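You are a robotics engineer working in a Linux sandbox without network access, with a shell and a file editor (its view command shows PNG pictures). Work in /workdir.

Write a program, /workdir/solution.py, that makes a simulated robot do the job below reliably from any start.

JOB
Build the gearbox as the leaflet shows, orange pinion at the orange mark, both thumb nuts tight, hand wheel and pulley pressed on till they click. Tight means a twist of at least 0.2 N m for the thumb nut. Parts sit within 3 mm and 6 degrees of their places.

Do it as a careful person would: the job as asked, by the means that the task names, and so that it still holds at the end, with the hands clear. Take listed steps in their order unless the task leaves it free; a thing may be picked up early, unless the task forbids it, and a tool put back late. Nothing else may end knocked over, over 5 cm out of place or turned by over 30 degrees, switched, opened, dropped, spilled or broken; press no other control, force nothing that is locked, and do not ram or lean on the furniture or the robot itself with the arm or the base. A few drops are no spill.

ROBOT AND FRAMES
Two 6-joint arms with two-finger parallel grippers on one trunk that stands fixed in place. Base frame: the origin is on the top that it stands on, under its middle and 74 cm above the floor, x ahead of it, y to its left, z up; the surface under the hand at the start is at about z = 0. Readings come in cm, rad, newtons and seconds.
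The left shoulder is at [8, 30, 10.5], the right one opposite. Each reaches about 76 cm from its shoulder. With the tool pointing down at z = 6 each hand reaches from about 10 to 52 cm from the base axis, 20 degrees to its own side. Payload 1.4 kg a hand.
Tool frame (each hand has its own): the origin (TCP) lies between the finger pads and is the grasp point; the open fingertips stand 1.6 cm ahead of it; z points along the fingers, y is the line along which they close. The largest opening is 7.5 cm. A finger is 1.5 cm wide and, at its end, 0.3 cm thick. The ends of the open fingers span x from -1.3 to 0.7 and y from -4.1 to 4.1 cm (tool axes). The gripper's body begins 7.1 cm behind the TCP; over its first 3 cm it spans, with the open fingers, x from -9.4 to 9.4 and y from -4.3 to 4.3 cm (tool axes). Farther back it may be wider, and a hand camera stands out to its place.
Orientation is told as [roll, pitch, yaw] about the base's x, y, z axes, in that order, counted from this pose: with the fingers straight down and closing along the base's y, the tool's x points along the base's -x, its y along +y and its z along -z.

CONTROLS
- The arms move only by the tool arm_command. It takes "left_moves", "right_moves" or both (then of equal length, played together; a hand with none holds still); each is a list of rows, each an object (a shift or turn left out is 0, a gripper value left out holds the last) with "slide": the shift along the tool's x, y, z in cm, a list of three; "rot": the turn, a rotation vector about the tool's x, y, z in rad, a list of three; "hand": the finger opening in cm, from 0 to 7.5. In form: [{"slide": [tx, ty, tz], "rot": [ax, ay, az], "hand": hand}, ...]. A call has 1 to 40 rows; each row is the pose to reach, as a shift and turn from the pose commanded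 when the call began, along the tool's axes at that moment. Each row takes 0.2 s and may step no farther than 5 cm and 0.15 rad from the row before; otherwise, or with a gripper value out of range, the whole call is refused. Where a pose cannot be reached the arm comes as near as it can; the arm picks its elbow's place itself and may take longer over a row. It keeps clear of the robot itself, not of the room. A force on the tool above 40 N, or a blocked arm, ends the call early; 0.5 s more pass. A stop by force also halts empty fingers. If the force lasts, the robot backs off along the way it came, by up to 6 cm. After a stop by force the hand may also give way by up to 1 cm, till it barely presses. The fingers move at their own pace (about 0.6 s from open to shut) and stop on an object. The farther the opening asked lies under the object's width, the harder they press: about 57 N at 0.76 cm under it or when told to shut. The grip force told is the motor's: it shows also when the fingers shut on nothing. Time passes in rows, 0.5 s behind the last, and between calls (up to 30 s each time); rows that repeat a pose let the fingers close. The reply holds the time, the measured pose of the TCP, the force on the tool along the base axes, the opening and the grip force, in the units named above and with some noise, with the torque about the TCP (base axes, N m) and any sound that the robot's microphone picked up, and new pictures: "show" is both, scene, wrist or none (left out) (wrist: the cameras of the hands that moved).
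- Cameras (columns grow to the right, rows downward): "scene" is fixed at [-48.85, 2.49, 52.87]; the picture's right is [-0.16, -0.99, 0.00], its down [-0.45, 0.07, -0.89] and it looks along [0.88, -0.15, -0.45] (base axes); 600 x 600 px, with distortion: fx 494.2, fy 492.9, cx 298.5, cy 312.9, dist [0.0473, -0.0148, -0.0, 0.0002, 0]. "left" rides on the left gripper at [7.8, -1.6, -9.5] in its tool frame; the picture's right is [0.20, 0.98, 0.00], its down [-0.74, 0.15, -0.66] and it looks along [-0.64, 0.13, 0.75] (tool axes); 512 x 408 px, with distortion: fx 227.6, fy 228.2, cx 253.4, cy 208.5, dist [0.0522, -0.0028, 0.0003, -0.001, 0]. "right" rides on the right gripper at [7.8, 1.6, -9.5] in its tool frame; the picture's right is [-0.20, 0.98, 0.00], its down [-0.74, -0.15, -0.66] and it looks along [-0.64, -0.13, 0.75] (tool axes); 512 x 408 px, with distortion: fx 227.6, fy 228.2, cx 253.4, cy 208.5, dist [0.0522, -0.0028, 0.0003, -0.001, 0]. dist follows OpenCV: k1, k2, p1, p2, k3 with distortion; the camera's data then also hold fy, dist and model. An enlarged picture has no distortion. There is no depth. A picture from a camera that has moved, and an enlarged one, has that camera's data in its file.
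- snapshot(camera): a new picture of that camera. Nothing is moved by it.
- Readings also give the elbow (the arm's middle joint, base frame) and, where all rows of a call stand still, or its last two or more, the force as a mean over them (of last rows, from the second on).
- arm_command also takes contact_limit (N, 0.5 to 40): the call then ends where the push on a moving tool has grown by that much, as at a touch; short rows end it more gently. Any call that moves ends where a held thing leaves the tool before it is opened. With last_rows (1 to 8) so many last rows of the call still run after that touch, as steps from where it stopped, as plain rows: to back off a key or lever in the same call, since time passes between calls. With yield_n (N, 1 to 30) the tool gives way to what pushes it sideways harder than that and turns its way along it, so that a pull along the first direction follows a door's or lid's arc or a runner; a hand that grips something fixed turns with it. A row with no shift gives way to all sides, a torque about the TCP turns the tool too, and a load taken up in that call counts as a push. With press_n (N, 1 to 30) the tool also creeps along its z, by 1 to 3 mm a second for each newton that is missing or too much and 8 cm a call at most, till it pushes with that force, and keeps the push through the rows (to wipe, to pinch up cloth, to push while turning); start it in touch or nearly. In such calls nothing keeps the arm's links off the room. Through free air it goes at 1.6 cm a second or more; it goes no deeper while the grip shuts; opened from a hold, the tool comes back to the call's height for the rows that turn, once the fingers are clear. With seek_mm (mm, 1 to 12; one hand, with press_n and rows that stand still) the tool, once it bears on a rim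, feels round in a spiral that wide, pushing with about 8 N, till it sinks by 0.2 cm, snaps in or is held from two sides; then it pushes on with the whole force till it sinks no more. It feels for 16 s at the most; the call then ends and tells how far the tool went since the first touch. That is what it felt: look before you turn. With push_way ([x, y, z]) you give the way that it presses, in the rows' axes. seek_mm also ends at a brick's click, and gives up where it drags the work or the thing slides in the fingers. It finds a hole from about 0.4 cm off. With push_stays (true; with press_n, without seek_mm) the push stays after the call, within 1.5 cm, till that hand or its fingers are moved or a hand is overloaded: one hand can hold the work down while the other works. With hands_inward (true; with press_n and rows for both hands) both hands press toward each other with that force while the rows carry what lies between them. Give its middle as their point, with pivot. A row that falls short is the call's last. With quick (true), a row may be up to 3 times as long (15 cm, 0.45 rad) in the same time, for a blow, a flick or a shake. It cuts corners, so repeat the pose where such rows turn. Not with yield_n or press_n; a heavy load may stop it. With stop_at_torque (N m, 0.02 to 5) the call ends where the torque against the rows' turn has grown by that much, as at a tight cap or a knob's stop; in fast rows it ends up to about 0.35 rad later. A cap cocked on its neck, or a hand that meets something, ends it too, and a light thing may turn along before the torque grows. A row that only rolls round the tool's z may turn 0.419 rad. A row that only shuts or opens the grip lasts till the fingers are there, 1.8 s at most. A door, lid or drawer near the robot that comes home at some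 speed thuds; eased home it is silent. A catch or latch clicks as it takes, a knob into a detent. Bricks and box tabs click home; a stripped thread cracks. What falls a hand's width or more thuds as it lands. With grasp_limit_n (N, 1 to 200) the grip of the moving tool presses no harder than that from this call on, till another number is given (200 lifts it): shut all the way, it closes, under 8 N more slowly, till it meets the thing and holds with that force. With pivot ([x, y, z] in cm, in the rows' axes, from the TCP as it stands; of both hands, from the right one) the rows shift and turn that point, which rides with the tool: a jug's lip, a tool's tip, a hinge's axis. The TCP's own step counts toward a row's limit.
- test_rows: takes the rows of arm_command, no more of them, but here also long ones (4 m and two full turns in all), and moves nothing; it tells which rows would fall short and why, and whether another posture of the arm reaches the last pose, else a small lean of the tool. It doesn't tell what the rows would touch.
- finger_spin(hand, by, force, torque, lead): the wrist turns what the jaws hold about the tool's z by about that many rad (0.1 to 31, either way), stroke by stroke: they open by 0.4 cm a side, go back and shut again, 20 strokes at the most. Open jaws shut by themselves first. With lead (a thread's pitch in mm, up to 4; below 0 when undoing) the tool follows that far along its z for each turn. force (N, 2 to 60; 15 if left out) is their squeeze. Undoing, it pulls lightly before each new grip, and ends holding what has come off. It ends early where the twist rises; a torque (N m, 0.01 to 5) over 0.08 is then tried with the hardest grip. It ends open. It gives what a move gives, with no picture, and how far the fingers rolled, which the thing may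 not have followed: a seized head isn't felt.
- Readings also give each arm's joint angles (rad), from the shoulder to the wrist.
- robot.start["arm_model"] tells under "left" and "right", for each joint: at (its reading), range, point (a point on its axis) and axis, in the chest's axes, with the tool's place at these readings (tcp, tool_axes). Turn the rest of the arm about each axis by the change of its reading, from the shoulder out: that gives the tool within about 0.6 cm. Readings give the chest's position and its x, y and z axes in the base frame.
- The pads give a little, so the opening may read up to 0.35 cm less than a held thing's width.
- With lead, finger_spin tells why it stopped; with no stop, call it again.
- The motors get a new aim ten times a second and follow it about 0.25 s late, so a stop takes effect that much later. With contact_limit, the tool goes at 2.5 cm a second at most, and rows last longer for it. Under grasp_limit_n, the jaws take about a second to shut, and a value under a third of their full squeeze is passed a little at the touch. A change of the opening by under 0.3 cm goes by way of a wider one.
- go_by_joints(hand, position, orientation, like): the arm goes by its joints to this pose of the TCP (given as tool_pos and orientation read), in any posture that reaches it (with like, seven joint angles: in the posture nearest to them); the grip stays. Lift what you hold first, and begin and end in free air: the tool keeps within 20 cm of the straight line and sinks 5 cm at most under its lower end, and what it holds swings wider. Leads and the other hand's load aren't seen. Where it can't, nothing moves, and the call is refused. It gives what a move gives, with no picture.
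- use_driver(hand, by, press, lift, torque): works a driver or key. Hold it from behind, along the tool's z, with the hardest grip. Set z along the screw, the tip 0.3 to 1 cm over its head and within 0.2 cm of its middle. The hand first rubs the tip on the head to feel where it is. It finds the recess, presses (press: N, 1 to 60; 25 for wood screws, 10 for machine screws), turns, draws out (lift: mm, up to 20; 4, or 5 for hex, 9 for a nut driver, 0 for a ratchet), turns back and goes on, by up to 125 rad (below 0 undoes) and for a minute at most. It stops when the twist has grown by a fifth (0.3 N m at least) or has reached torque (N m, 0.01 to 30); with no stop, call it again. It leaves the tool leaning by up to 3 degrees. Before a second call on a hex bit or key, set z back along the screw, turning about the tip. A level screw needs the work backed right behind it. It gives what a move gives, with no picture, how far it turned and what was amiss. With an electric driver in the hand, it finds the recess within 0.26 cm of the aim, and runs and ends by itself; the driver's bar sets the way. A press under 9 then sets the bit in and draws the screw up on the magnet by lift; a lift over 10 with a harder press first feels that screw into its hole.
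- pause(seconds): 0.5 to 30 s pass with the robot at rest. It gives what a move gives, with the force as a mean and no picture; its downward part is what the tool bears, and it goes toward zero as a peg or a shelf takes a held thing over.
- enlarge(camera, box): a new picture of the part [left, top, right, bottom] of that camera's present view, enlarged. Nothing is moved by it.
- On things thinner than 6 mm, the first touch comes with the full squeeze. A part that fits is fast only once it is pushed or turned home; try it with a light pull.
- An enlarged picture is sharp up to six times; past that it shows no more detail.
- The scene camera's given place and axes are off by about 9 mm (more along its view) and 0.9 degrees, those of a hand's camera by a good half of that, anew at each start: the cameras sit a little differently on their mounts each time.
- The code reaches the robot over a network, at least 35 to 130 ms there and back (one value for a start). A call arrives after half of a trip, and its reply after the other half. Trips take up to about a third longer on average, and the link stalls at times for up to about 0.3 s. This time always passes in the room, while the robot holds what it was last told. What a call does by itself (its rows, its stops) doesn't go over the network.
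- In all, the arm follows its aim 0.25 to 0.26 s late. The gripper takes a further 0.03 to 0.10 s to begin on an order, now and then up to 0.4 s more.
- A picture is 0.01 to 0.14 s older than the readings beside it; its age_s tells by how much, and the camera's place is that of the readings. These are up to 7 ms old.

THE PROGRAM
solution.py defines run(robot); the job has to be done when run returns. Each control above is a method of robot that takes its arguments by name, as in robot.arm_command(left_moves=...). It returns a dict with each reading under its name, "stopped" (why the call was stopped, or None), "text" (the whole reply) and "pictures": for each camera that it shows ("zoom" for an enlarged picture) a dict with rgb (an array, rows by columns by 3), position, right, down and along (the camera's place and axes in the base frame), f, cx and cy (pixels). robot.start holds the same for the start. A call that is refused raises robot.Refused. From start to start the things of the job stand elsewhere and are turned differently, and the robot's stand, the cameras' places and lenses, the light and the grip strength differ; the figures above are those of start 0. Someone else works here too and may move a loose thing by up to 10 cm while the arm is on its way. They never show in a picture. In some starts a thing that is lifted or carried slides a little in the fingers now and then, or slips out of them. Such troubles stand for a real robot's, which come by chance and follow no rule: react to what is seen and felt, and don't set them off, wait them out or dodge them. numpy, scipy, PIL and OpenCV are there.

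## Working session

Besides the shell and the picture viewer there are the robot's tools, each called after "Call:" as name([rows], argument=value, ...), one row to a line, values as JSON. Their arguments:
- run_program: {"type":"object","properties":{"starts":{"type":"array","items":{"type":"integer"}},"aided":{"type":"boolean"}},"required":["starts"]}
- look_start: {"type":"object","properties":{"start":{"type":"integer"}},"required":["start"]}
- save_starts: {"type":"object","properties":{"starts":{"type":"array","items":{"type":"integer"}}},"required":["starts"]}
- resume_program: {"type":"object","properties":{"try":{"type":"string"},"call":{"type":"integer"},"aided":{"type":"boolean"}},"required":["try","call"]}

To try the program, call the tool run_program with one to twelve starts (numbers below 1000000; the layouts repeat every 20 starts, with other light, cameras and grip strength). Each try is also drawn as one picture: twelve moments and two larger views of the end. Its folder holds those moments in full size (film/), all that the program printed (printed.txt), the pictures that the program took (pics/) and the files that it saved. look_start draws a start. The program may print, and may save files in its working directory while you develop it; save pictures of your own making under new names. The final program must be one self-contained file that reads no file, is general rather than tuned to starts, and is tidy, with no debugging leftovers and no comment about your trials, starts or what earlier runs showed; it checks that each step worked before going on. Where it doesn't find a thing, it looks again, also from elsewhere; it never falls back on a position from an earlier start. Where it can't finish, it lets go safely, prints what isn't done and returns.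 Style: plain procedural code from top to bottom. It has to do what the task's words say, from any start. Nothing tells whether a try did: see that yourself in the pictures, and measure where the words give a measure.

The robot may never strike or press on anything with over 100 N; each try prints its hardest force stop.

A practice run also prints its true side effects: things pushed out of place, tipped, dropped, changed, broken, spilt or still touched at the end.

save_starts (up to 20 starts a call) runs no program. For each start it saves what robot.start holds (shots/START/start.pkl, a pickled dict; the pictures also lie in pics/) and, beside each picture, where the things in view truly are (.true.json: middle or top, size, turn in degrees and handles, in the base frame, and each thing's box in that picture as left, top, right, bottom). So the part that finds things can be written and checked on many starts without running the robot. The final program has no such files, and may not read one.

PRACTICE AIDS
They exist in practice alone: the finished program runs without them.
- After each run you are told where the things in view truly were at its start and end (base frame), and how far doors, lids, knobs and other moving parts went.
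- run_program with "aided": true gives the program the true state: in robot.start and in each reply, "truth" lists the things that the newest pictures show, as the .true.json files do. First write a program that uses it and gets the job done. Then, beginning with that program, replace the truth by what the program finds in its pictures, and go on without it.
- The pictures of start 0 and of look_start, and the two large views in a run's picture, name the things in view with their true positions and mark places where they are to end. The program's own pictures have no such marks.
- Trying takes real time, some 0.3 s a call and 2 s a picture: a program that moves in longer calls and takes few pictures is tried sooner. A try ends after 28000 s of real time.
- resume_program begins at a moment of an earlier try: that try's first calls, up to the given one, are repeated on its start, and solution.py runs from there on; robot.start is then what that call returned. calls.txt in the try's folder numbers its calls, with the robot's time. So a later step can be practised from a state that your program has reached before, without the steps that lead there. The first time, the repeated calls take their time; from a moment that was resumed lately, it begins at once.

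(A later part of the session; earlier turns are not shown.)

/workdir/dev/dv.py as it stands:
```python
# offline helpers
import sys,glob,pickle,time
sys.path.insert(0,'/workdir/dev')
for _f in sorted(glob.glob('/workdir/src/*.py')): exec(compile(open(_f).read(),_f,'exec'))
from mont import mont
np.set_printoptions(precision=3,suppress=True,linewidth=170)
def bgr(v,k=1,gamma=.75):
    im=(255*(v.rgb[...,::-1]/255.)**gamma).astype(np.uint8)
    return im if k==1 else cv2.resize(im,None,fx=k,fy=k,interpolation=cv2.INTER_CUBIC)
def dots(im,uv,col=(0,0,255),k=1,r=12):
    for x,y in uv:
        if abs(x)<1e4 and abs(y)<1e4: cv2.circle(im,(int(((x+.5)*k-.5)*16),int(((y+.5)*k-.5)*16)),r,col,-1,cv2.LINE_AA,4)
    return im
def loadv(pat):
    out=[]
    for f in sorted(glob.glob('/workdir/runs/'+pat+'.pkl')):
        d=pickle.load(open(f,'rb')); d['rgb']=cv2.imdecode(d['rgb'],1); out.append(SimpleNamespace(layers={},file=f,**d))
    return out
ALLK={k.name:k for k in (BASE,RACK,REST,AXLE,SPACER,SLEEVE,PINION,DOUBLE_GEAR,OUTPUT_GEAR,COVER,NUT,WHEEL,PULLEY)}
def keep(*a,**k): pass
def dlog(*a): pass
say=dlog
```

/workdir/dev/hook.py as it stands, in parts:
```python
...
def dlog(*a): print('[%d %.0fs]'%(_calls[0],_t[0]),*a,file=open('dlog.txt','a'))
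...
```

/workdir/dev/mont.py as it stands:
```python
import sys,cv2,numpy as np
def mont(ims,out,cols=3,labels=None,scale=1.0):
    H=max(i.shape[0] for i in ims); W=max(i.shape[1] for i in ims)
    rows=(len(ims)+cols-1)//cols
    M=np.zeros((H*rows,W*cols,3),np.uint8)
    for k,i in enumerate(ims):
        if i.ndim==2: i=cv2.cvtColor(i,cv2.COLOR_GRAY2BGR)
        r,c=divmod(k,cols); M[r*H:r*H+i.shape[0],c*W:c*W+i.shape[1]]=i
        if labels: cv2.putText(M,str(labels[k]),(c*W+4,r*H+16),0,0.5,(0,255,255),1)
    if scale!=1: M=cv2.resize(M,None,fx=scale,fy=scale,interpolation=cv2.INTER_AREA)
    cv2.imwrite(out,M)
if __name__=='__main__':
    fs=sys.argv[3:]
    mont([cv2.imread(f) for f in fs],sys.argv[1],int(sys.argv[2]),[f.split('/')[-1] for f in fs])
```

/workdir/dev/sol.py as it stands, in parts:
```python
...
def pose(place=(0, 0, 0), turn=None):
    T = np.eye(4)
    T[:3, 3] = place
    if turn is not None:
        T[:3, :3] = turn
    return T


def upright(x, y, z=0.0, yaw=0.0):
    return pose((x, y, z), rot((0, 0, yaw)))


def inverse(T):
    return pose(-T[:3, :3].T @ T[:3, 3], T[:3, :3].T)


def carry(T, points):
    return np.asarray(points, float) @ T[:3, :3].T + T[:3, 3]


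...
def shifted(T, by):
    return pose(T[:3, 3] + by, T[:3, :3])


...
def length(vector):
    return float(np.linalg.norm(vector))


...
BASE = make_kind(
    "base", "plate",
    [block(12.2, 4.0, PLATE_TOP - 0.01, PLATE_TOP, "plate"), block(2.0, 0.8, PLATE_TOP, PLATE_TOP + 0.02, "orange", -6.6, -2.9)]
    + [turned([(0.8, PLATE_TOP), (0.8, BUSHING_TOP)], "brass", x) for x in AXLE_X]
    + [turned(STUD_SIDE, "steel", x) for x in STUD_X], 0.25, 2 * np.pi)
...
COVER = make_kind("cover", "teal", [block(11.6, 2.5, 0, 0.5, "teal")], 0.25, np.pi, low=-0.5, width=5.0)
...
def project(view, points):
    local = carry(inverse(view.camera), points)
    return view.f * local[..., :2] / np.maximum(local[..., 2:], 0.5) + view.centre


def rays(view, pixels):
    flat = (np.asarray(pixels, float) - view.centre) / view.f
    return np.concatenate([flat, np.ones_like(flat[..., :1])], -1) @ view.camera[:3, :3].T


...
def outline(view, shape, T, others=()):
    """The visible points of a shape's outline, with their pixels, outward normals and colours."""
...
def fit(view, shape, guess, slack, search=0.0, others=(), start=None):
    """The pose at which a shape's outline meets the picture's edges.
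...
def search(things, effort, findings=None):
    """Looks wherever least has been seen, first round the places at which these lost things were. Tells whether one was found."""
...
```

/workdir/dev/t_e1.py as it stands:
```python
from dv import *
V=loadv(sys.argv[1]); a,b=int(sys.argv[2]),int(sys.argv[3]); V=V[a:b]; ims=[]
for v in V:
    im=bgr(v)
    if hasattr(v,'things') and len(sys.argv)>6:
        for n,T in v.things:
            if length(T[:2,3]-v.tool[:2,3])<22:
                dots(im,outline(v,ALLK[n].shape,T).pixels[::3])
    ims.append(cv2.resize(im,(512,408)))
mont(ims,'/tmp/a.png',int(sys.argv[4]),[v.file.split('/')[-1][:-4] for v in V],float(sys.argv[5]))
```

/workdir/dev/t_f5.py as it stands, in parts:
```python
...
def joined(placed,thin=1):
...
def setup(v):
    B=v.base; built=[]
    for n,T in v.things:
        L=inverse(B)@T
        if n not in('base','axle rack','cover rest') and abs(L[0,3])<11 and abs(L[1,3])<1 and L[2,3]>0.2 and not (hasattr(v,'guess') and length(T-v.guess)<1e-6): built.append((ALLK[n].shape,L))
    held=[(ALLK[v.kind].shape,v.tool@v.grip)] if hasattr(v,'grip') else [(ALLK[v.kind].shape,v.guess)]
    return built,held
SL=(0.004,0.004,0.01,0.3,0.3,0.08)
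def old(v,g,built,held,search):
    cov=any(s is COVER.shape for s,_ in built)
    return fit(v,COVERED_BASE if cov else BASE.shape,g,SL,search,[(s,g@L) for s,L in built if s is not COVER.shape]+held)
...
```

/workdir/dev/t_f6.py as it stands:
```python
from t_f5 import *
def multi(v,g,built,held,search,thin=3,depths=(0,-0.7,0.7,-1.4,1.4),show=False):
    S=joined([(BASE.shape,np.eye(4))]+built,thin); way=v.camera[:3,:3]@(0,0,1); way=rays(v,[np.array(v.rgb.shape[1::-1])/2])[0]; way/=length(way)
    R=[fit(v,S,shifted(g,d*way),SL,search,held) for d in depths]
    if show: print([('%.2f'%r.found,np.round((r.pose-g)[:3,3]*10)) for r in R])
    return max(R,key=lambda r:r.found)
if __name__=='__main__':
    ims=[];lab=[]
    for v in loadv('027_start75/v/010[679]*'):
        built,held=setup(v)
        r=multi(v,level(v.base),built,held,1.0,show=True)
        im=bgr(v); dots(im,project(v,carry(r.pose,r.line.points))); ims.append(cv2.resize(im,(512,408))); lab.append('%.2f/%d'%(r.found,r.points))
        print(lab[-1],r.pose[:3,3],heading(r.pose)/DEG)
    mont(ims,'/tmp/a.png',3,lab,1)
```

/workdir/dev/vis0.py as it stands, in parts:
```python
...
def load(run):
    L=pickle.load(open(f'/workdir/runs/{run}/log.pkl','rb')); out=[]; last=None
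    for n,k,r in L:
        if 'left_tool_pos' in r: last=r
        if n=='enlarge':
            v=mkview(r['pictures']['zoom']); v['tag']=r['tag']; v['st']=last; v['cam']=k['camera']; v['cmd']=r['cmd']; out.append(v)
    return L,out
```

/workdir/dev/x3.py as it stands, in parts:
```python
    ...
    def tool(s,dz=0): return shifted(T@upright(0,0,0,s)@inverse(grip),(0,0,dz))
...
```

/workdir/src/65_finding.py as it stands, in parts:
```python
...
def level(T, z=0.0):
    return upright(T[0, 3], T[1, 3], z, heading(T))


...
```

```bash
cd /workdir/dev; cat > t_f8.py <<'E'
from t_f6 import *
out=[]
for run in sys.argv[1:]:
    V=[v for v in loadv(run+'/v/*_seat*')]; seen={}
    for v in V:
        seen[v.tag]=seen.get(v.tag,0)+1
        if seen[v.tag]>2 or ('cover' in v.tag and v.tag.startswith('seat ') and seen[v.tag]>1): continue
        built,held=setup(v)
        if len(built)<4: continue
        g=level(v.base); search=1.0 if v.tag.startswith('seat ') and seen[v.tag]==1 else 0.5
        o=old(v,g,built,held,search)
        S=joined([(BASE.shape,np.eye(4))]+built,3); way=rays(v,[np.array(v.rgb.shape[1::-1])/2])[0]; way/=length(way)
        R=[fit(v,S,shifted(g,d*way),SL,search,held) for d in (0,-0.7,0.7)]
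        x=v.x if hasattr(v,'x') else (inverse(v.base)@v.guess)[0,3]
        out.append(dict(file=v.file,tag=v.tag,old=(o.found,o.points,carry(o.pose,(x,0,6))),new=[(r.found,r.points,carry(r.pose,(x,0,6))) for r in R]))
pickle.dump(out,open('/tmp/f8_%s.pkl'%sys.argv[1],'wb'))
E
(timeout 560 python3 t_f8.py 027_start71 027_start75 022_start66 022_start63 &  timeout 560 python3 t_f8.py 027_start74 027_start78 027_start72 022_start68; wait); cat > t_f9.py <<'E'
import pickle,glob,numpy as np
D=sum([pickle.load(open(f,'rb')) for f in glob.glob('/tmp/f8_*.pkl')],[])
np.set_printoptions(precision=1,suppress=True)
G={}
for d in D:
    b=max(d['new'],key=lambda r:r[0]); d['b']=b; d['dif']=(b[2]-d['old'][2])*10; G.setdefault(d['tag'],[]).append(d)
for k,L in G.items():
    print('%-32s %3d old %.2f min %.2f | new %.2f min %.2f second %.2f | dif med %.1f max %.1f'%(k,len(L),np.median([d['old'][0] for d in L]),min(d['old'][0] for d in L),np.median([d['b'][0] for d in L]),min(d['b'][0] for d in L),np.median([sorted(r[0] for r in d['new'])[1] for d in L]),np.median([np.linalg.norm(d['dif'][:2]) for d in L]),max(np.linalg.norm(d['dif'][:2]) for d in L)))
for d in sorted(D,key=lambda d:-np.linalg.norm(d['dif'][:2]))[:12]: print(d['file'][14:-4],'%.2f'%d['old'][0],['%.2f'%r[0] for r in d['new']],d['dif'])
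E
python3 t_f9.py
```

```text
seat spacer on axle 3             16 old 0.92 min 0.75 | new 0.82 min 0.70 second 0.65 | dif med 0.7 max 1.1
seated spacer on axle 3            8 old 0.74 min 0.66 | new 0.72 min 0.62 second 0.47 | dif med 0.9 max 1.2
seat lower spacer on axle 4       16 old 0.85 min 0.64 | new 0.75 min 0.48 second 0.69 | dif med 0.4 max 1.3
seated lower spacer on axle 4      8 old 0.80 min 0.58 | new 0.72 min 0.43 second 0.52 | dif med 0.4 max 1.4
seat upper spacer on axle 4       16 old 0.84 min 0.71 | new 0.78 min 0.63 second 0.64 | dif med 0.5 max 0.8
seated upper spacer on axle 4      8 old 0.77 min 0.62 | new 0.73 min 0.47 second 0.64 | dif med 0.4 max 0.7
seat pinion                       16 old 0.95 min 0.81 | new 0.83 min 0.70 second 0.81 | dif med 0.3 max 0.9
seated pinion                      8 old 0.85 min 0.80 | new 0.83 min 0.76 second 0.57 | dif med 0.2 max 0.6
seat double gear on axle 2        16 old 0.91 min 0.86 | new 0.81 min 0.62 second 0.50 | dif med 0.6 max 1.8
seated double gear on axle 2       8 old 0.91 min 0.83 | new 0.80 min 0.65 second 0.50 | dif med 0.4 max 1.6
seat double gear on axle 3        16 old 0.84 min 0.76 | new 0.75 min 0.67 second 0.62 | dif med 0.3 max 0.7
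seated double gear on axle 3       8 old 0.90 min 0.78 | new 0.69 min 0.65 second 0.44 | dif med 0.5 max 0.7
seat spacer on axle 2             16 old 0.97 min 0.47 | new 0.62 min 0.45 second 0.48 | dif med 0.3 max 4.4
seated spacer on axle 2            8 old 0.96 min 0.56 | new 0.54 min 0.28 second 0.39 | dif med 0.6 max 6.4
seat output gear                  16 old 0.81 min 0.39 | new 0.71 min 0.29 second 0.47 | dif med 0.4 max 10.2
seated output gear                 8 old 0.84 min 0.70 | new 0.65 min 0.52 second 0.41 | dif med 0.3 max 0.7
seat sleeve 1                     16 old 0.84 min 0.80 | new 0.82 min 0.77 second 0.80 | dif med 0.2 max 0.9
seated sleeve 1                    8 old 0.93 min 0.85 | new 0.83 min 0.73 second 0.76 | dif med 0.1 max 0.3
seat sleeve 2                     16 old 0.78 min 0.65 | new 0.77 min 0.61 second 0.72 | dif med 0.7 max 2.3
seated sleeve 2                    8 old 0.93 min 0.90 | new 0.74 min 0.57 second 0.67 | dif med 0.5 max 1.4
seat cover                         8 old 0.83 min 0.76 | new 0.74 min 0.64 second 0.67 | dif med 1.0 max 2.9
seated cover                      11 old 0.97 min 0.00 | new 0.80 min 0.36 second 0.72 | dif med 0.2 max 7.9
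seat thumb nut 1                  14 old 0.80 min 0.67 | new 0.74 min 0.35 second 0.66 | dif med 0.4 max 5.8
seated thumb nut 1                12 old 0.81 min 0.57 | new 0.70 min 0.34 second 0.52 | dif med 0.5 max 2.9
seat thumb nut 2                   8 old 0.76 min 0.68 | new 0.73 min 0.50 second 0.54 | dif med 0.4 max 0.8
seated thumb nut 2                 8 old 0.84 min 0.62 | new 0.72 min 0.54 second 0.53 | dif med 0.5 max 3.0
seat pulley                        8 old 0.66 min 0.53 | new 0.61 min 0.49 second 0.41 | dif med 0.5 max 0.7
seated pulley                      4 old 0.58 min 0.51 | new 0.57 min 0.45 second 0.37 | dif med 0.6 max 0.6
seat hand wheel                    8 old 0.89 min 0.70 | new 0.75 min 0.68 second 0.60 | dif med 0.5 max 0.9
seated hand wheel                  4 old 0.89 min 0.86 | new 0.83 min 0.70 second 0.64 | dif med 0.3 max 0.7
027_start75/v/0113_seat_output_gear 0.47 ['0.30', '0.27', '0.33'] [ 5.2 -8.8 -6.5]
027_start72/v/0119_seated_cover 0.00 ['0.00', '0.70', '0.00'] [-5.7 -5.5  2.6]
027_start75/v/0110_seated_spacer_on_axle_2 0.56 ['0.20', '0.28', '0.28'] [-3.3 -5.4  4.6]
022_start66/v/0112_seat_thumb_nut_1 0.68 ['0.35', '0.23', '0.25'] [ 1.  -5.7 -5. ]
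022_start63/v/0122_seated_cover 1.00 ['0.64', '0.25', '0.70'] [ 4.  -3.4 -5.4]
027_start74/v/0111_seated_cover 0.55 ['0.57', '0.44', '0.80'] [ 4.8 -0.2 -6.1]
027_start75/v/0106_seat_spacer_on_axle_2 0.58 ['0.45', '0.24', '0.59'] [ 1.4 -4.2 -1.9]
027_start75/v/0107_seat_spacer_on_axle_2 0.47 ['0.36', '0.45', '0.42'] [-2.9 -2.9  5.3]
022_start66/v/0111_seat_thumb_nut_1 0.80 ['0.39', '0.33', '0.40'] [ 2.6  3.  -4.2]
027_start75/v/0114_seat_output_gear 0.39 ['0.28', '0.29', '0.20'] [-2.4 -3.1  5.1]
027_start71/v/0145_seated_thumb_nut_2 0.62 ['0.53', '0.42', '0.54'] [ 1.5  2.6 -3.1]
022_start63/v/0128_seated_thumb_nut_1 0.70 ['0.69', '0.63', '0.67'] [ 2.7 -1.2  1.3]
```

```bash
cd /workdir/dev; cat > t_g1.py <<'E'
from t_f6 import *
ims=[];lab=[]
for pat in ['022_start66/v/0111*','022_start63/v/0122*','027_start74/v/0111*','027_start75/v/0113*']:
    v=loadv(pat)[0]; built,held=setup(v); g=level(v.base)
    for r in (old(v,g,built,held,0.5),multi(v,g,built,held,0.5,depths=(0,-.7,.7))):
        im=bgr(v); dots(im,project(v,carry(r.pose,r.line.points)),r=10); ims.append(cv2.resize(im,(512,408))); lab.append('%s %.2f/%d'%(pat[9:-1],r.found,r.points))
mont(ims[::2]+ims[1::2],'/tmp/a.png',4,lab[::2]+lab[1::2],0.8)
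E
python3 t_g1.py
```

```text
(no output)
```

View /tmp/a.png

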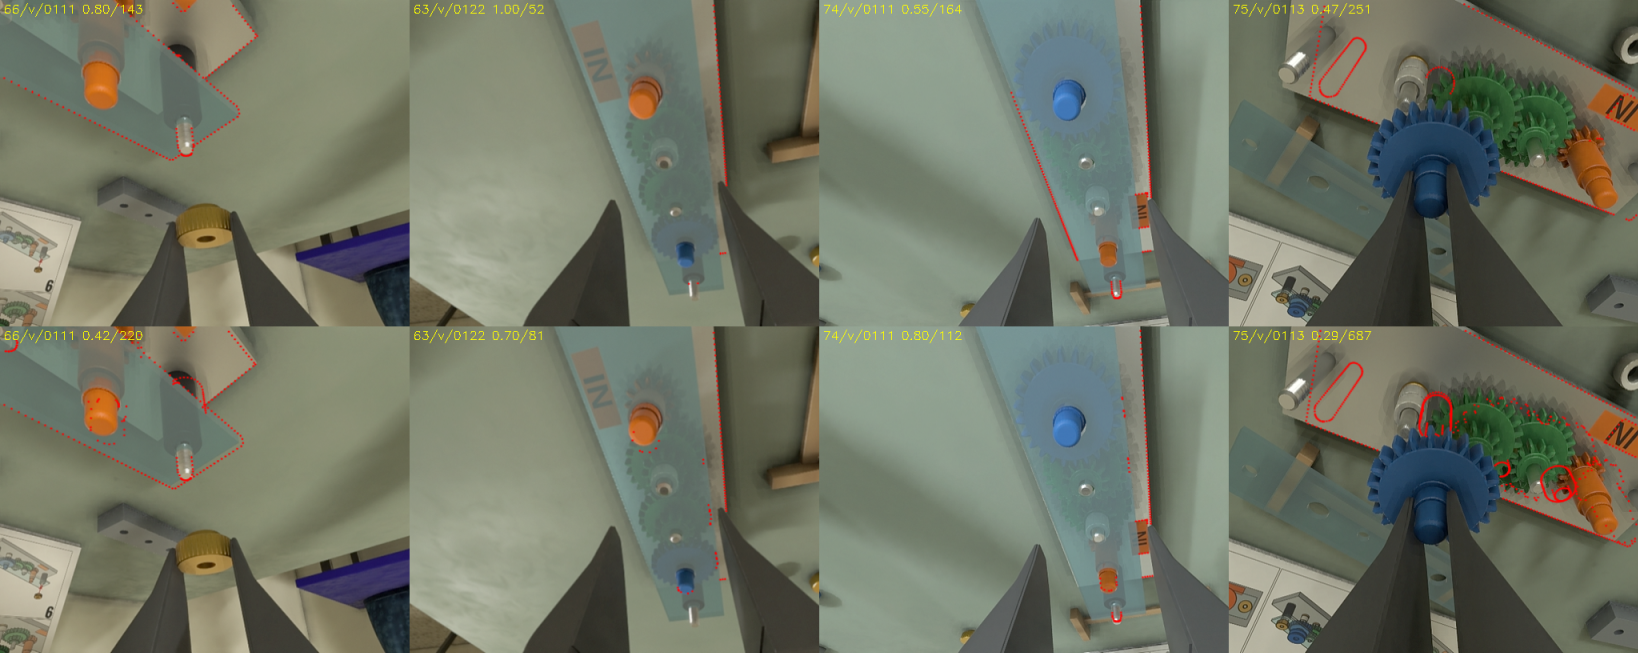

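```bash
cd /workdir/runs; for r in 027_start7[14589] 022_start6[36789]; do echo "$r: $(grep -B3 '  seated cover' $r/dlog.txt | grep 'home mm\|seated cover\|base found' | sed 's/\[[0-9]* [0-9]*s\] *//; s/F \[.*//; s/turned.*//' | tr -s ' ' | head -6| tr '\n' ';')"; done | cut -c1-330; python3 - <<'E'
import glob,re,collections
import numpy as np
G=collections.defaultdict(list)
for f in glob.glob('/workdir/runs/02[27]_start*/dlog.txt'):
    felt=None
    for l in open(f):
        m=re.search(r'(home|press) mm \[(.*?)\]',l)
        if m: felt=float(m.group(2).split()[2])
        m=re.search(r'  seated (.*) found (\S+)/(\d+) off mm \[(.*?)\]',l)
        if m and felt is not None:
            G[m.group(1)].append((float(m.group(2)),int(m.group(3)),felt,float(m.group(4).split()[2]))); felt=None
for k,v in G.items():
    v=np.array(v); print('%-24s %2d found %s pts %d | felt %.1f..%.1f | seen %.1f..%.1f'%(k,len(v),np.round(np.sort(v[:,0])[[0,1,len(v)//2]],2),v[:,1].min(),v[:,2].min(),v[:,2].max(),v[:,3].min(),v[:,3].max()))
E
```

```text
027_start71: home mm [ 0.67 -0.7 1.61] ;base found 0.97/66 moved mm [ 0.67 -0.97 -0.36] ;seated cover found 0.96/154 off mm [ 0. -0.23 3.08];base found 0.95/177 moved mm [-0.53 0.63 0.09] ;seated cover found 0.92/129 off mm [-0.07 -0.22 2.78];base found 1.00/66 moved mm [0.93 1.64 0.78] ;
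027_start74: home mm [-1.2 0.74 5.61] ;home mm [-1.27 1. 0.22] ;base found 0.53/173 moved mm [-2.05 0.39 -0.66] ;seated cover found 0.94/180 off mm [-0.09 -0.26 -0. ];
027_start75: home mm [-0.83 -0.61 2.38] ;home mm [-0.41 -0.35 -0.48] ;base found 0.98/58 moved mm [-1.21 1.56 0.14] ;seated cover found 0.91/145 off mm [-0. 0.08 1.03];
027_start78: home mm [-0.32 0.28 0.44] ;base found 1.00/65 moved mm [-0.36 -0.27 0.04] ;seated cover found 0.92/173 off mm [ 0.05 0.14 -0.48];
027_start79: 
022_start63: home mm [1.83 1.26 6.56] ;home mm [ 1.75 1.19 -0.32] ;base found 1.00/52 moved mm [ 0.17 0.75 -0.34] ;seated cover found 1.00/154 off mm [-0. 0.92 -0.11];
022_start66: home mm [ 1.56 -3.85 5.35] ;home mm [ 2.29 -3.96 5.02] ;base found 0.99/80 moved mm [ 1.15 0.01 -0.5 ] ;seated cover found 0.97/133 off mm [0. 0.29 2.72];base found 0.96/135 moved mm [-0.95 -1.18 0.38] ;seated cover found 0.91/174 off mm [ 0.03 -0.05 4.3 ];
022_start67: home mm [-0.25 0.84 6.34] ;home mm [-0.56 1.03 1.08] ;base found 0.54/107 moved mm [-0.54 1.37 0.66] ;seated cover found 0.96/144 off mm [0. 0.54 0.59];
022_start68: home mm [-1.07 1.49 0.17] ;base found 1.00/53 moved mm [-0.58 0.01 0.28] ;seated cover found 0.91/167 off mm [-0.05 -0.53 0.02];
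022_start69: home mm [-0.76 0.68 2.74] ;home mm [ 0.31 0.38 -0.52] ;base found 0.42/149 moved mm [0.45 1.85 0.01] ;seated cover found 0.95/149 off mm [-0. 0.58 0.14];
axle 1                   15 found [0.8  0.81 0.87] pts 71 | felt -2.1..1.6 | seen -1.8..-0.2
axle 2                   15 found [0.66 0.76 0.84] pts 80 | felt -1.8..0.0 | seen -2.0..-0.1
axle 3                   15 found [0.72 0.8  0.86] pts 88 | felt -1.1..0.3 | seen -2.2..-0.1
axle 4                   15 found [0.54 0.65 0.82] pts 89 | felt -1.7..0.2 | seen -2.4..-0.0
spacer on axle 3         17 found [0.1  0.22 0.95] pts 48 | felt -0.9..9.8 | seen -1.8..5.6
lower spacer on axle 4   14 found [0.81 0.93 0.96] pts 69 | felt -1.0..4.1 | seen -0.0..1.0
upper spacer on axle 4   13 found [0.48 0.69 0.84] pts 31 | felt -1.3..0.8 | seen -0.9..9.0
pinion                   13 found [0.69 0.69 0.76] pts 154 | felt -2.1..0.6 | seen -1.2..-0.3
double gear on axle 2    13 found [0.46 0.47 0.66] pts 178 | felt -0.7..1.4 | seen -0.4..0.6
double gear on axle 3    13 found [0.34 0.51 0.67] pts 143 | felt -1.4..2.0 | seen -1.2..0.8
spacer on axle 2         10 found [0.14 0.91 0.99] pts 73 | felt -2.0..0.0 | seen -1.5..2.8
output gear              10 found [0.59 0.63 0.69] pts 199 | felt -1.9..0.1 | seen -1.6..0.0
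sleeve 1                 10 found [0.42 0.45 0.52] pts 79 | felt -0.4..1.9 | seen -0.7..3.7
sleeve 2                 10 found [0.44 0.48 0.62] pts 57 | felt -0.7..2.0 | seen -0.8..0.6
cover                    19 found [0.79 0.82 0.93] pts 117 | felt -0.5..19.0 | seen -0.5..21.7
pulley                    4 found [0.97 0.97 0.99] pts 76 | felt -1.7..0.3 | seen -1.5..0.6
hand wheel                4 found [0.83 0.88 0.9 ] pts 104 | felt -1.4..0.6 | seen -0.1..1.2
```

```bash
cd /workdir/dev; cat > t_g2.py <<'E'
from dv import *
ims=[];lab=[]
def crop(v):
    p=project(v,carry(v.tool,(0,0,1.0))); s=v.f/13*2.2
    return cv2.warpAffine(bgr(v),np.array([[150/s,0,150-p[0]*150/s],[0,150/s,150-p[1]*150/s]]),(300,300),flags=cv2.INTER_CUBIC),p,s
for pat in ['027_start75/v/006[89]*','027_start75/v/007[135]*','022_start65/v/*seat_spacer_on_axle_3*','027_start79/v/*seat_spacer_on_axle_3*']:
  for v in loadv(pat)[:4]:
    im,p,s=crop(v); K=ALLK[v.kind]
    dots(im,(outline(v,K.shape,v.tool@v.grip).pixels-p)*150/s+150,r=14); ims.append(im); lab.append(v.file.split('start')[1][:9])
mont(ims,'/tmp/a.png',5,lab,1)
E
python3 t_g2.py; grep -h "slid spacer" -B3 ../runs/022_start65/dlog.txt ../runs/027_start79/dlog.txt | cut -c1-150
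```

```text
[159 272s]   at grip, off mm [-0.69 -0.24  0.39] F [0.9, -1.1, 3.0]
[160 274s]   shut: gap 1.46 grip N 58.0
[163 281s]   held spacer found 0.46/37 wide 0.75 moved mm [0.24 0.08 0.06] wide [-2.61 -0.65 -6.4 ] [-0.   11.14] gap 1.45
[163 281s] slid spacer [-2.61 -0.65 -6.4 ] [-0.   11.14]
--
[175 295s]   at grip, off mm [ 0.52 -0.7  -0.29] F [-0.4, -2.1, 2.6]
[176 296s]   shut: gap 1.45 grip N 50.5
[179 304s]   held spacer found 0.39/36 wide 0.62 moved mm [-0.07  0.08  0.03] wide [-1.63  0.38 -8.73] [-0.04  8.82] gap 1.45
[179 304s] slid spacer [-1.63  0.38 -8.73] [-0.04  8.82]
```

View /tmp/a.png

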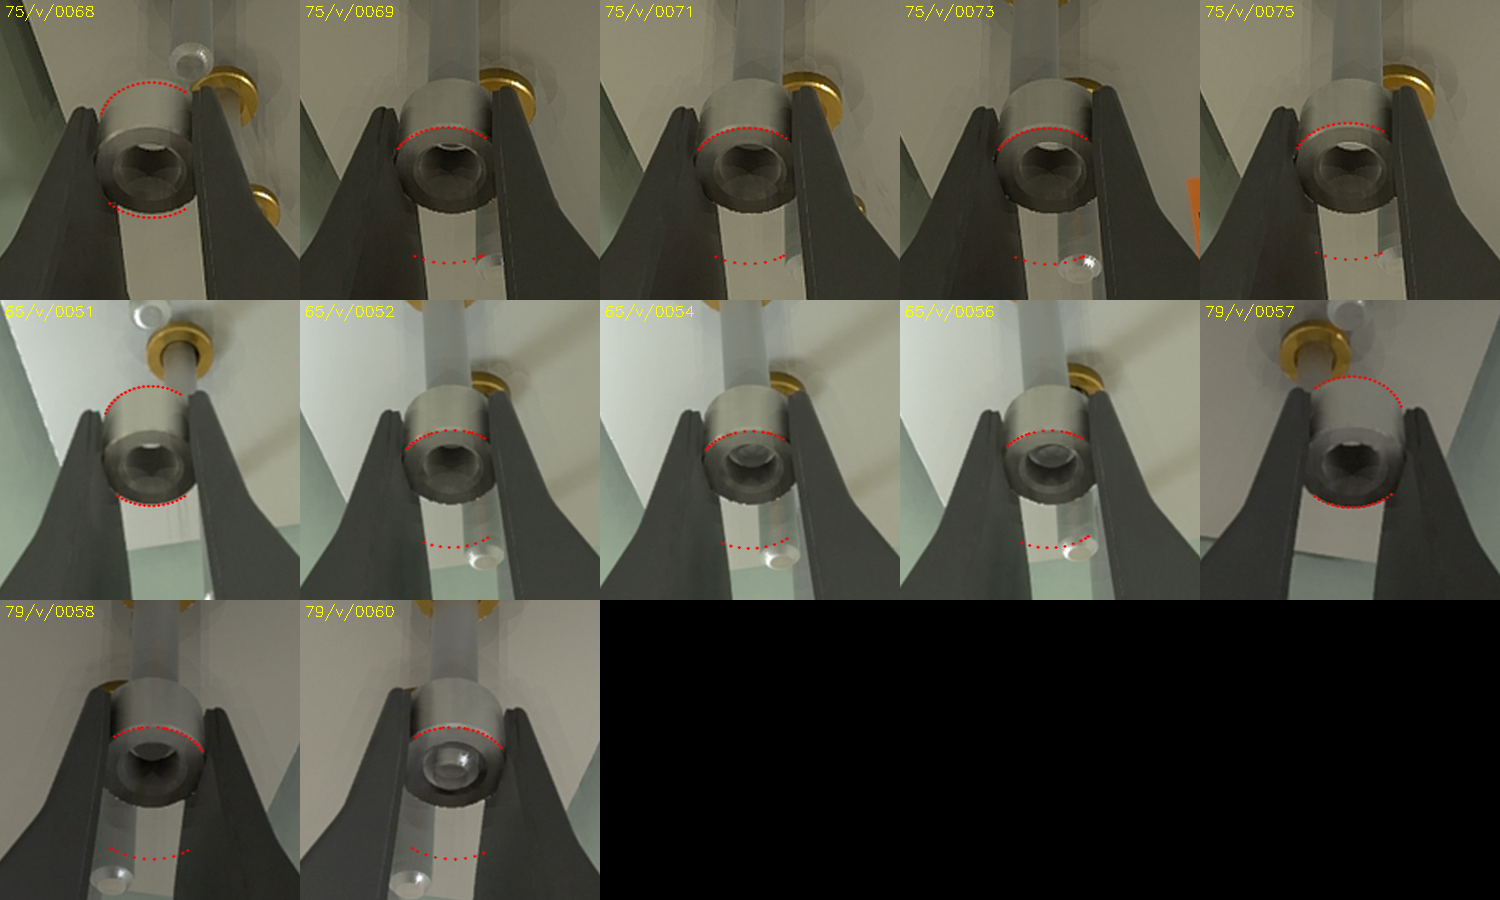

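```bash
cd /workdir/dev; python3 - <<'E'
import glob,re,collections
import numpy as np
np.set_printoptions(precision=2,suppress=True,linewidth=200)
G=collections.defaultdict(list)
for f in glob.glob('/workdir/runs/02[27]_start*/dlog.txt'):
    for l in open(f):
        m=re.search(r'held (.*) found (\S+)/(\d+) wide (\S+) moved mm \[(.*?)\] wide \[(.*?)\] \[(.*?)\]',l)
        if m: G[m.group(1)].append([float(m.group(2)),int(m.group(3)),float(m.group(4))]+[float(x) for k in (5,6,7) for x in m.group(k).split()]+[int(f[-11:-9]),int(l[1:].split()[0])])
for k,v in G.items():
    v=np.array(v); print('%-12s %3d near %s pts %d | near sd %s mean %s'%(k,len(v),np.percentile(v[:,0],[0,5,50]),np.median(v[:,1]),v[:,3:6].std(0),v[:,3:6].mean(0)))
    for r in v[(v[:,2]>v[:,0]+0.1)|(np.abs(v[:,3:6]).max(1)>1.6)][:7]: print('      ',r[[-2,-1,0,2]],r[3:6],r[6:11])
E
```

```text
axle         126 near [0.27 0.41 0.78] pts 45 | near sd [0.73 0.26 0.27] mean [-0.2   0.13 -0.23]
       [70.   72.    0.62  0.76] [-1.22  0.12 -0.45] [ 0.14  0.54 -2.55  0.02 -1.53]
       [70.   95.    0.54  0.59] [2.25 0.85 0.52] [-0.67 -0.14  6.4  -0.12  3.36]
       [69.   86.    0.8   0.93] [-0.29  0.41 -0.4 ] [ 1.14  0.12 -2.8   0.   -0.93]
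       [ 67.   114.     0.48   0.84] [ 0.63 -0.6  -0.15] [-3.75  0.18  2.53  0.22 -1.44]
       [ 67.   134.     0.78   0.78] [-1.76  0.   -0.05] [-1.4  -0.07 -0.73 -0.06 -1.36]
       [ 67.   137.     0.82   0.76] [-1.67 -0.01 -0.04] [-5.32  0.67  6.77 -0.44  3.13]
       [65.   99.    0.71  0.82] [-0.75 -0.08 -0.15] [-0.05  0.09 -1.32 -0.1  -0.46]
spacer       119 near [0.25 0.5  0.84] pts 35 | near sd [0.47 0.15 0.13] mean [-0.11  0.11 -0.05]
       [ 66.   303.     0.86   0.97] [-1.52  0.34 -0.38] [-0.53  0.17 -1.41  0.08  2.7 ]
       [ 79.   179.     0.39   0.62] [-0.07  0.08  0.03] [-1.63  0.38 -8.73 -0.04  8.82]
       [ 65.   163.     0.46   0.75] [0.24 0.08 0.06] [-2.61 -0.65 -6.4  -0.   11.14]
       [ 65.   181.     0.5    0.63] [-0.02 -0.21  0.1 ] [ 3.31  0.86  6.21  0.04 -7.89]
       [ 65.   186.     0.59   0.74] [-0.13 -0.14 -0.07] [ 3.31  0.86  6.25  0.04 -7.66]
       [ 68.   298.     0.81   0.81] [-1.61  0.05 -0.24] [-1.49  0.03 -0.49  0.02 -0.7 ]
       [ 75.   243.     0.43   0.68] [0.59 0.17 0.13] [-1.78 -0.93 -7.   -0.03  8.39]
pinion        26 near [0.42 0.5  0.79] pts 111 | near sd [0.41 0.26 0.26] mean [-0.11  0.03 -0.05]
       [ 67.   251.     0.42   0.56] [-0.1   0.13 -0.68] [ 0.91  0.03 -2.84  0.45 -2.16]
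double gear   52 near [0.4  0.5  0.65] pts 199 | near sd [0.45 0.13 0.38] mean [-0.07  0.07  0.04]
output gear   36 near [0.71 0.73 0.76] pts 201 | near sd [0.63 0.1  0.2 ] mean [-0.02  0.04  0.05]
       [ 74.   370.     0.79   0.81] [-1.62  0.16  0.35] [-1.96  0.1   0.46 -0.24 -2.27]
sleeve        40 near [0.68 0.72 0.94] pts 35 | near sd [0.36 0.15 0.2 ] mean [-0.04  0.07 -0.03]
       [ 66.   374.     0.72   0.91] [0.44 0.35 0.19] [-0.41  0.14  1.89  0.29  2.02]
       [ 66.   377.     0.68   1.  ] [0.48 0.37 0.16] [-0.32  0.15  1.79  0.26  2.06]
       [ 67.   370.     0.85   1.  ] [-0.07  0.09 -0.01] [-0.75  0.27  1.5  -0.22  2.21]
       [ 63.   451.     0.74   0.91] [-0.04  0.27  0.17] [-0.95  0.04  1.78  0.18  1.72]
cover         24 near [0.36 0.43 0.95] pts 105 | near sd [0.03 0.96 0.32] mean [ 0.02 -0.17 -0.02]
       [ 72.   466.     0.36   0.43] [ 0.02 -3.32 -0.7 ] [ 0.44 -1.86 -6.64 -0.03 -6.88]
       [ 72.   469.     0.36   0.38] [ 0.02 -3.33 -0.65] [ 0.06 -2.24 -5.22 -0.04 -1.74]
thumb nut     43 near [0.43 0.8  0.93] pts 46 | near sd [0.7  0.17 0.22] mean [-0.08  0.15  0.11]
       [ 67.   453.     0.67   0.8 ] [-0.51  0.01  0.15] [-0.84  0.05  0.63 -0.12  0.52]
       [ 71.   736.     0.84   1.  ] [1.77 0.28 0.7 ] [ 0.29  0.03  2.78  0.09 -0.06]
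       [ 71.   739.     0.82   1.  ] [1.75 0.32 0.72] [ 0.38  0.1   2.62  0.25 -0.26]
       [ 71.   747.     0.86   1.  ] [1.76 0.41 0.75] [ 0.38  0.2   2.66  0.52 -0.1 ]
pulley         8 near [0.86 0.86 0.9 ] pts 55 | near sd [0.33 0.07 0.15] mean [-0.    0.01  0.02]
hand wheel     8 near [0.8  0.8  0.85] pts 85 | near sd [0.48 0.22 0.25] mean [-0.22  0.04 -0.37]
```

```bash
cd /workdir/dev; cat > t_g3.py <<'E'
from dv import *
ims=[];lab=[]
for pat in ['027_start71/v/*seat_cover*','027_start74/v/*seat_cover*']:
  for v in loadv(pat)[:2]:
    g=v.tool@v.grip
    for dx in (0,0.3):
        r=fit(v,COVER.shape,g@pose((dx,0,0)),(0.006, 0.012, 0.01, 0.4, 0.06, 0.05),0.5)
        print(v.file[-22:],dx,r.found,r.points,(inverse(g)@r.pose)[:3,3]*10,np.ptp(r.line.points[:,0]),(np.abs(r.line.points[:,0])>11.55).sum())
    im=bgr(v); dots(im,project(v,carry(r.pose,r.line.points)),r=10); ims.append(cv2.resize(im,(512,408))); lab.append(v.file.split('start')[1][:9])
mont(ims,'/tmp/a.png',4,lab,0.8)
E
python3 t_g3.py
```

```text
/v/0106_seat_cover.pkl 0 0.8709677419354839 93 [-0.001  0.343  0.367] 15.217204301075268 0
/v/0106_seat_cover.pkl 0.3 0.9042553191489362 94 [2.998 0.334 0.348] 15.466666666666665 0
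/v/0107_seat_cover.pkl 0 0.967741935483871 93 [-0.003 -0.003  0.122] 15.217204301075268 0
/v/0107_seat_cover.pkl 0.3 0.968421052631579 95 [ 2.998 -0.     0.13 ] 15.466666666666665 0
/v/0107_seat_cover.pkl 0 1.0 116 [-0.001  0.128 -0.227] 18.210752688172043 0
/v/0107_seat_cover.pkl 0.3 1.0 115 [ 3.     0.124 -0.222] 18.210752688172043 0
/v/0108_seat_cover.pkl 0 0.9826086956521739 115 [-0.001  0.007 -0.102] 18.210752688172043 0
/v/0108_seat_cover.pkl 0.3 0.9827586206896551 116 [ 3.     0.009 -0.101] 18.210752688172043 0
```

View /tmp/a.png

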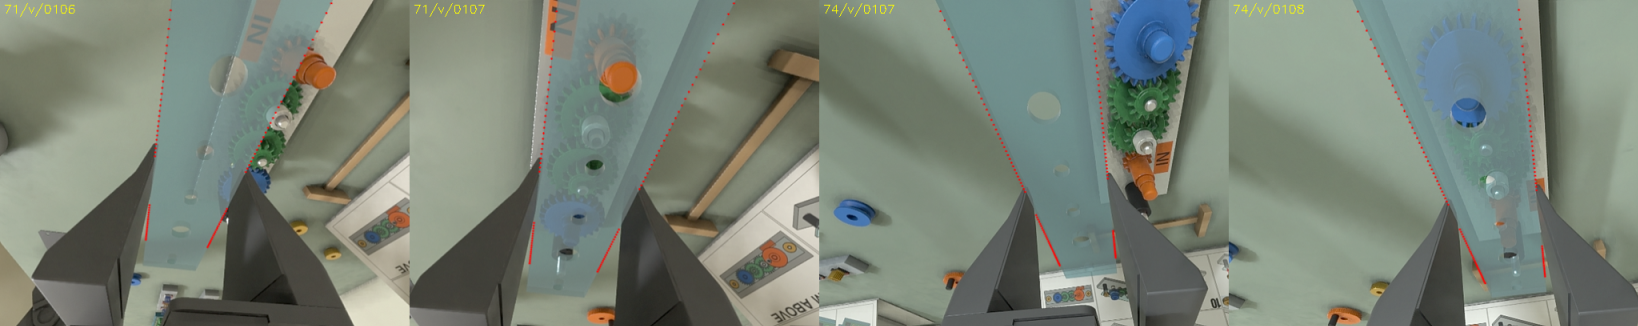

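```bash
cd /workdir/dev; cat > t_g4.py <<'E'
from dv import *
def fit_part(view, kind, guess, slack, search, others):
    toothy = kind.period > 0 and kind is not COVER
    slack = np.r_[slack[:2], kind.period / 3 if toothy else slack[2] if kind is COVER else 1e-3, slack[3:]]
    starts = [guess @ upright(0, 0, 0, share * kind.period) for share in ((0, -1 / 3, 1 / 3) if toothy else (0,))]
    return max((fit(view, kind.shape, start, slack, search, others) for start in starts), key=lambda result: result.found)
out=[]
for run in sys.argv[1:]:
    seen={}
    for v in loadv(run+'/v/*_seat_*'):
        seen[v.tag]=seen.get(v.tag,0)+1
        if seen[v.tag]>1: continue
        K=ALLK[v.kind]; g=v.tool@v.grip; R={}
        for drop in (-0.8,-0.5,-0.3,0,0.2,0.5,0.8):
            n=fit_part(v,K,g@pose((0,0,-drop)),(0.006, 0.012, 0.01, 0.12, 0.06, 0.05),0.25,[]) if drop<=0 else None
            f=fit_part(v,K,g@pose((0,0,-drop)),(0.01, 0.04, 0.02, 0.15, 0.08, 0.15),0.25,[])
            R[drop]=[(r.found,(inverse(g)@r.pose)[:3,3]*10) if r else None for r in (n,f)]
        out.append((v.file,v.kind,R))
pickle.dump(out,open('/tmp/g4_%s.pkl'%sys.argv[1],'wb'))
E
(timeout 570 python3 t_g4.py 027_start71 027_start75 022_start66 022_start63 027_start79 022_start65 &  timeout 570 python3 t_g4.py 027_start74 027_start78 027_start72 022_start68 022_start67 022_start69; wait); cat > t_g5.py <<'E'
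import pickle,glob,numpy as np
D=sum([pickle.load(open(f,'rb')) for f in glob.glob('/tmp/g4_*.pkl')],[])
np.set_printoptions(precision=2,suppress=True,linewidth=200)
G={}
for f,k,R in D: G.setdefault(k,[]).append((f,R))
for k,L in G.items():
    print(k,len(L),'near',np.percentile([R[0][0][0] for f,R in L],[0,50]),'| guess 3 up: near',np.percentile([R[-0.3][0][0] for f,R in L],[50,100]),'xerr',np.median([R[-0.3][0][1][0]-R[0][0][1][0] for f,R in L]).round(1),'| 5 up',np.percentile([R[-0.5][0][0] for f,R in L],[50,100]),'xerr',np.median([R[-0.5][0][1][0]-R[0][0][1][0] for f,R in L]).round(1),'| far at 0',np.percentile([R[0][1][0] for f,R in L],[0,50]))
    for f,R in L:
        b=max((R[d][1] for d in (0.2,0.5,0.8)),key=lambda r:r[0])
        if b[0]>R[0][0][0]+0.06: print('     ',f[23:32],'near %.2f'%R[0][0][0],R[0][0][1],'far %.2f'%b[0],b[1])
E
python3 t_g5.py
```

```text
axle 48 near [0.27 0.75] | guess 3 up: near [0.6  0.93] xerr -1.7 | 5 up [0.47 0.86] xerr -2.9 | far at 0 [0.22 0.75]
      66/v/0044 near 0.58 [0.38 0.12 0.19] far 0.70 [ 3.09  0.69 -3.81]
      63/v/0031 near 0.72 [1.08 0.05 0.3 ] far 0.88 [ 4.21 -0.65 -4.68]
      63/v/0041 near 0.81 [1.3  0.05 0.33] far 0.91 [ 4.29 -0.57 -3.52]
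      63/v/0046 near 0.31 [0.38 0.4  0.17] far 0.37 [-1.26  0.14 -6.08]
      79/v/0037 near 0.75 [ 0.3  -0.25  0.2 ] far 0.84 [-0.09 -0.38  0.94]
      79/v/0052 near 0.85 [-0.85  0.23  0.62] far 0.91 [-0.44  0.37 -0.24]
      67/v/0038 near 0.39 [-0.51 -0.92 -0.02] far 0.70 [ 2.81  0.   -0.93]
      69/v/0046 near 0.48 [-1.44  0.24  0.48] far 0.56 [ 2.28  1.06 -6.9 ]
spacer 44 near [0.39 0.84] | guess 3 up: near [0.65 1.  ] xerr -1.8 | 5 up [0.42 0.78] xerr -2.9 | far at 0 [0.41 0.85]
      78/v/0064 near 0.73 [0.17 0.01 0.05] far 0.79 [ 0.84  0.18 -0.55]
      68/v/0065 near 0.80 [-0.95 -0.17 -0.37] far 0.89 [ 0.21  0.04 -1.6 ]
      67/v/0065 near 0.85 [-0.52  0.11 -0.23] far 0.92 [ 1.18  0.42 -2.37]
pinion 11 near [0.48 0.78] | guess 3 up: near [0.76 0.96] xerr -1.2 | 5 up [0.7  0.87] xerr -2.3 | far at 0 [0.55 0.77]
double gear 22 near [0.52 0.67] | guess 3 up: near [0.67 0.77] xerr -0.8 | 5 up [0.5  0.72] xerr -1.4 | far at 0 [0.54 0.68]
output gear 10 near [0.77 0.8 ] | guess 3 up: near [0.8  0.84] xerr -0.7 | 5 up [0.68 0.74] xerr -1.2 | far at 0 [0.78 0.81]
sleeve 20 near [0.72 0.96] | guess 3 up: near [0.65 0.94] xerr -1.3 | 5 up [0.36 0.71] xerr -2.6 | far at 0 [0.74 0.97]
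      66/v/0094 near 0.72 [-0.44  0.35 -0.2 ] far 0.97 [ 0.91  0.01 -2.65]
      63/v/0115 near 0.74 [ 0.04  0.26 -0.17] far 0.94 [ 1.4  -0.07 -2.56]
      74/v/0102 near 0.72 [-0.27  0.06 -0.3 ] far 0.93 [ 5.18  1.11 -6.35]
cover 10 near [0.36 0.84] | guess 3 up: near [0.75 0.9 ] xerr -0.0 | 5 up [0.3  0.56] xerr -0.0 | far at 0 [0.36 0.84]
thumb nut 13 near [0.8  0.91] | guess 3 up: near [0.75 0.98] xerr -1.7 | 5 up [0.09 0.74] xerr -2.8 | far at 0 [0.82 0.95]
      71/v/0140 near 0.84 [-1.69  0.29 -0.87] far 1.00 [-0.08  0.07 -2.71]
pulley 4 near [0.86 0.87] | guess 3 up: near [0.61 0.79] xerr -1.3 | 5 up [0.05 0.17] xerr -2.4 | far at 0 [0.88 0.89]
hand wheel 4 near [0.8  0.85] | guess 3 up: near [0.83 0.95] xerr -1.1 | 5 up [0.34 0.59] xerr -2.2 | far at 0 [0.83 0.85]
```

```bash
cd /workdir; sed -n '/== cover/,$p' runs/027_start72/dlog.txt | head -24 | cut -c1-200; sed -n '441,448p' runs/027_start72/calls.txt; ls runs/027_start72/v | sed -n '112,122p' | tr '\n' ' '; cd dev; python3 t_e1.py '027_start72/v/01[012]*' 12 20 4 0.75
```

```text
[438 771s] == cover cpu 105
[438 771s] pick cover right cost 0.2 lean 0 [37.8  -8.13  1.6 ]
[440 776s]   stand cover found 0.95/174 match 1.00 moved mm [ 1.27  2.54 -1.58] z 1.44
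[443 779s]   stand cover found 0.96/138 match 1.00 moved mm [-0.03 -0.02 -0.45] z 1.40
[445 782s]   at grip, off mm [-1.64 -0.44 -0.42] F [-1.1, -0.1, 2.3]
[446 783s]   shut: gap 4.92 grip N 56.3
[447 785s]    !! ['stopped in row 5 (right hand): the held thing left the tool; the commanded pose is now the measured one']
[447 785s] ! cover: the hand was stopped: stopped in row 5 (right hand): the held thing left the tool; the commanded pose is now the measured one
[453 794s] cover 0.79 [ 41.69 -11.31] 135.0
[453 794s] pick cover right cost 0.4 lean 0 [ 41.69 -11.31   0.  ]
[456 803s]   stand cover found 0.44/162 match 1.00 moved mm [-4.93 -0.95  0.01] z 0.00
[459 806s]   stand cover found 0.48/130 match 1.00 moved mm [ 0.17  0.17 -0.01] z 0.00
[461 809s]   near grip, off mm [0.55 0.45 3.8 ] F [-1.0, -1.3, 4.6]
[462 810s]   at grip, off mm [0.63 0.52 3.76] F [0.0, -1.5, 6.8]
[463 812s]   shut: gap 4.94 grip N 57.3
[466 818s]   held cover found 0.36/111 wide 0.43 moved mm [ 0.02 -3.32 -0.7 ] wide [ 0.44 -1.86 -6.64] [-0.03 -6.88] gap 4.93
[466 818s]   base found 0.79/63 moved mm [ 0.26 -0.65  0.85] turned -0.09
[469 822s]   held cover found 0.36/111 wide 0.38 moved mm [ 0.02 -3.33 -0.65] wide [ 0.06 -2.24 -5.22] [-0.04 -1.74] gap 4.93
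[469 822s]   hover miss mm [-0.73  0.51  3.38] tilt [ 0.09 -0.02]
[470 824s]   hover miss mm [0.04 0.32 5.38] tilt [ 0.18 -0.02]
[471 826s]   entered mm [-0.21  0.27 -8.69] F [0.8, -1.2, 1.9]
[472 828s]   home mm [-0.95 -0.32  4.85] F [2.9, 1.3, 11.0]
[474 835s]   home mm [-1.1  -0.57  4.91] F [1.6, 2.0, 9.6]
[476 841s]   home mm [-1.69 -1.24  4.61] F [-1.0, 0.4, 9.6]
441 777.6 s arm_command
442 779.0 s arm_command
443 779.0 s enlarge
444 780.8 s arm_command
445 782.0 s arm_command
446 783.1 s arm_command
447 785.3 s arm_command
448 786.1 s arm_command
0112_stand_cover.pkl 0113_wide.pkl 0114_stand_cover.pkl 0115_stand_cover.pkl 0116_seat_cover.pkl 0117_seat_cover.pkl 0118_seated_cover.pkl 0119_seated_cover.pkl 0120_seated_cover.pkl 0121_seated_cover.pkl 0122_seated_cover.pkl 
```

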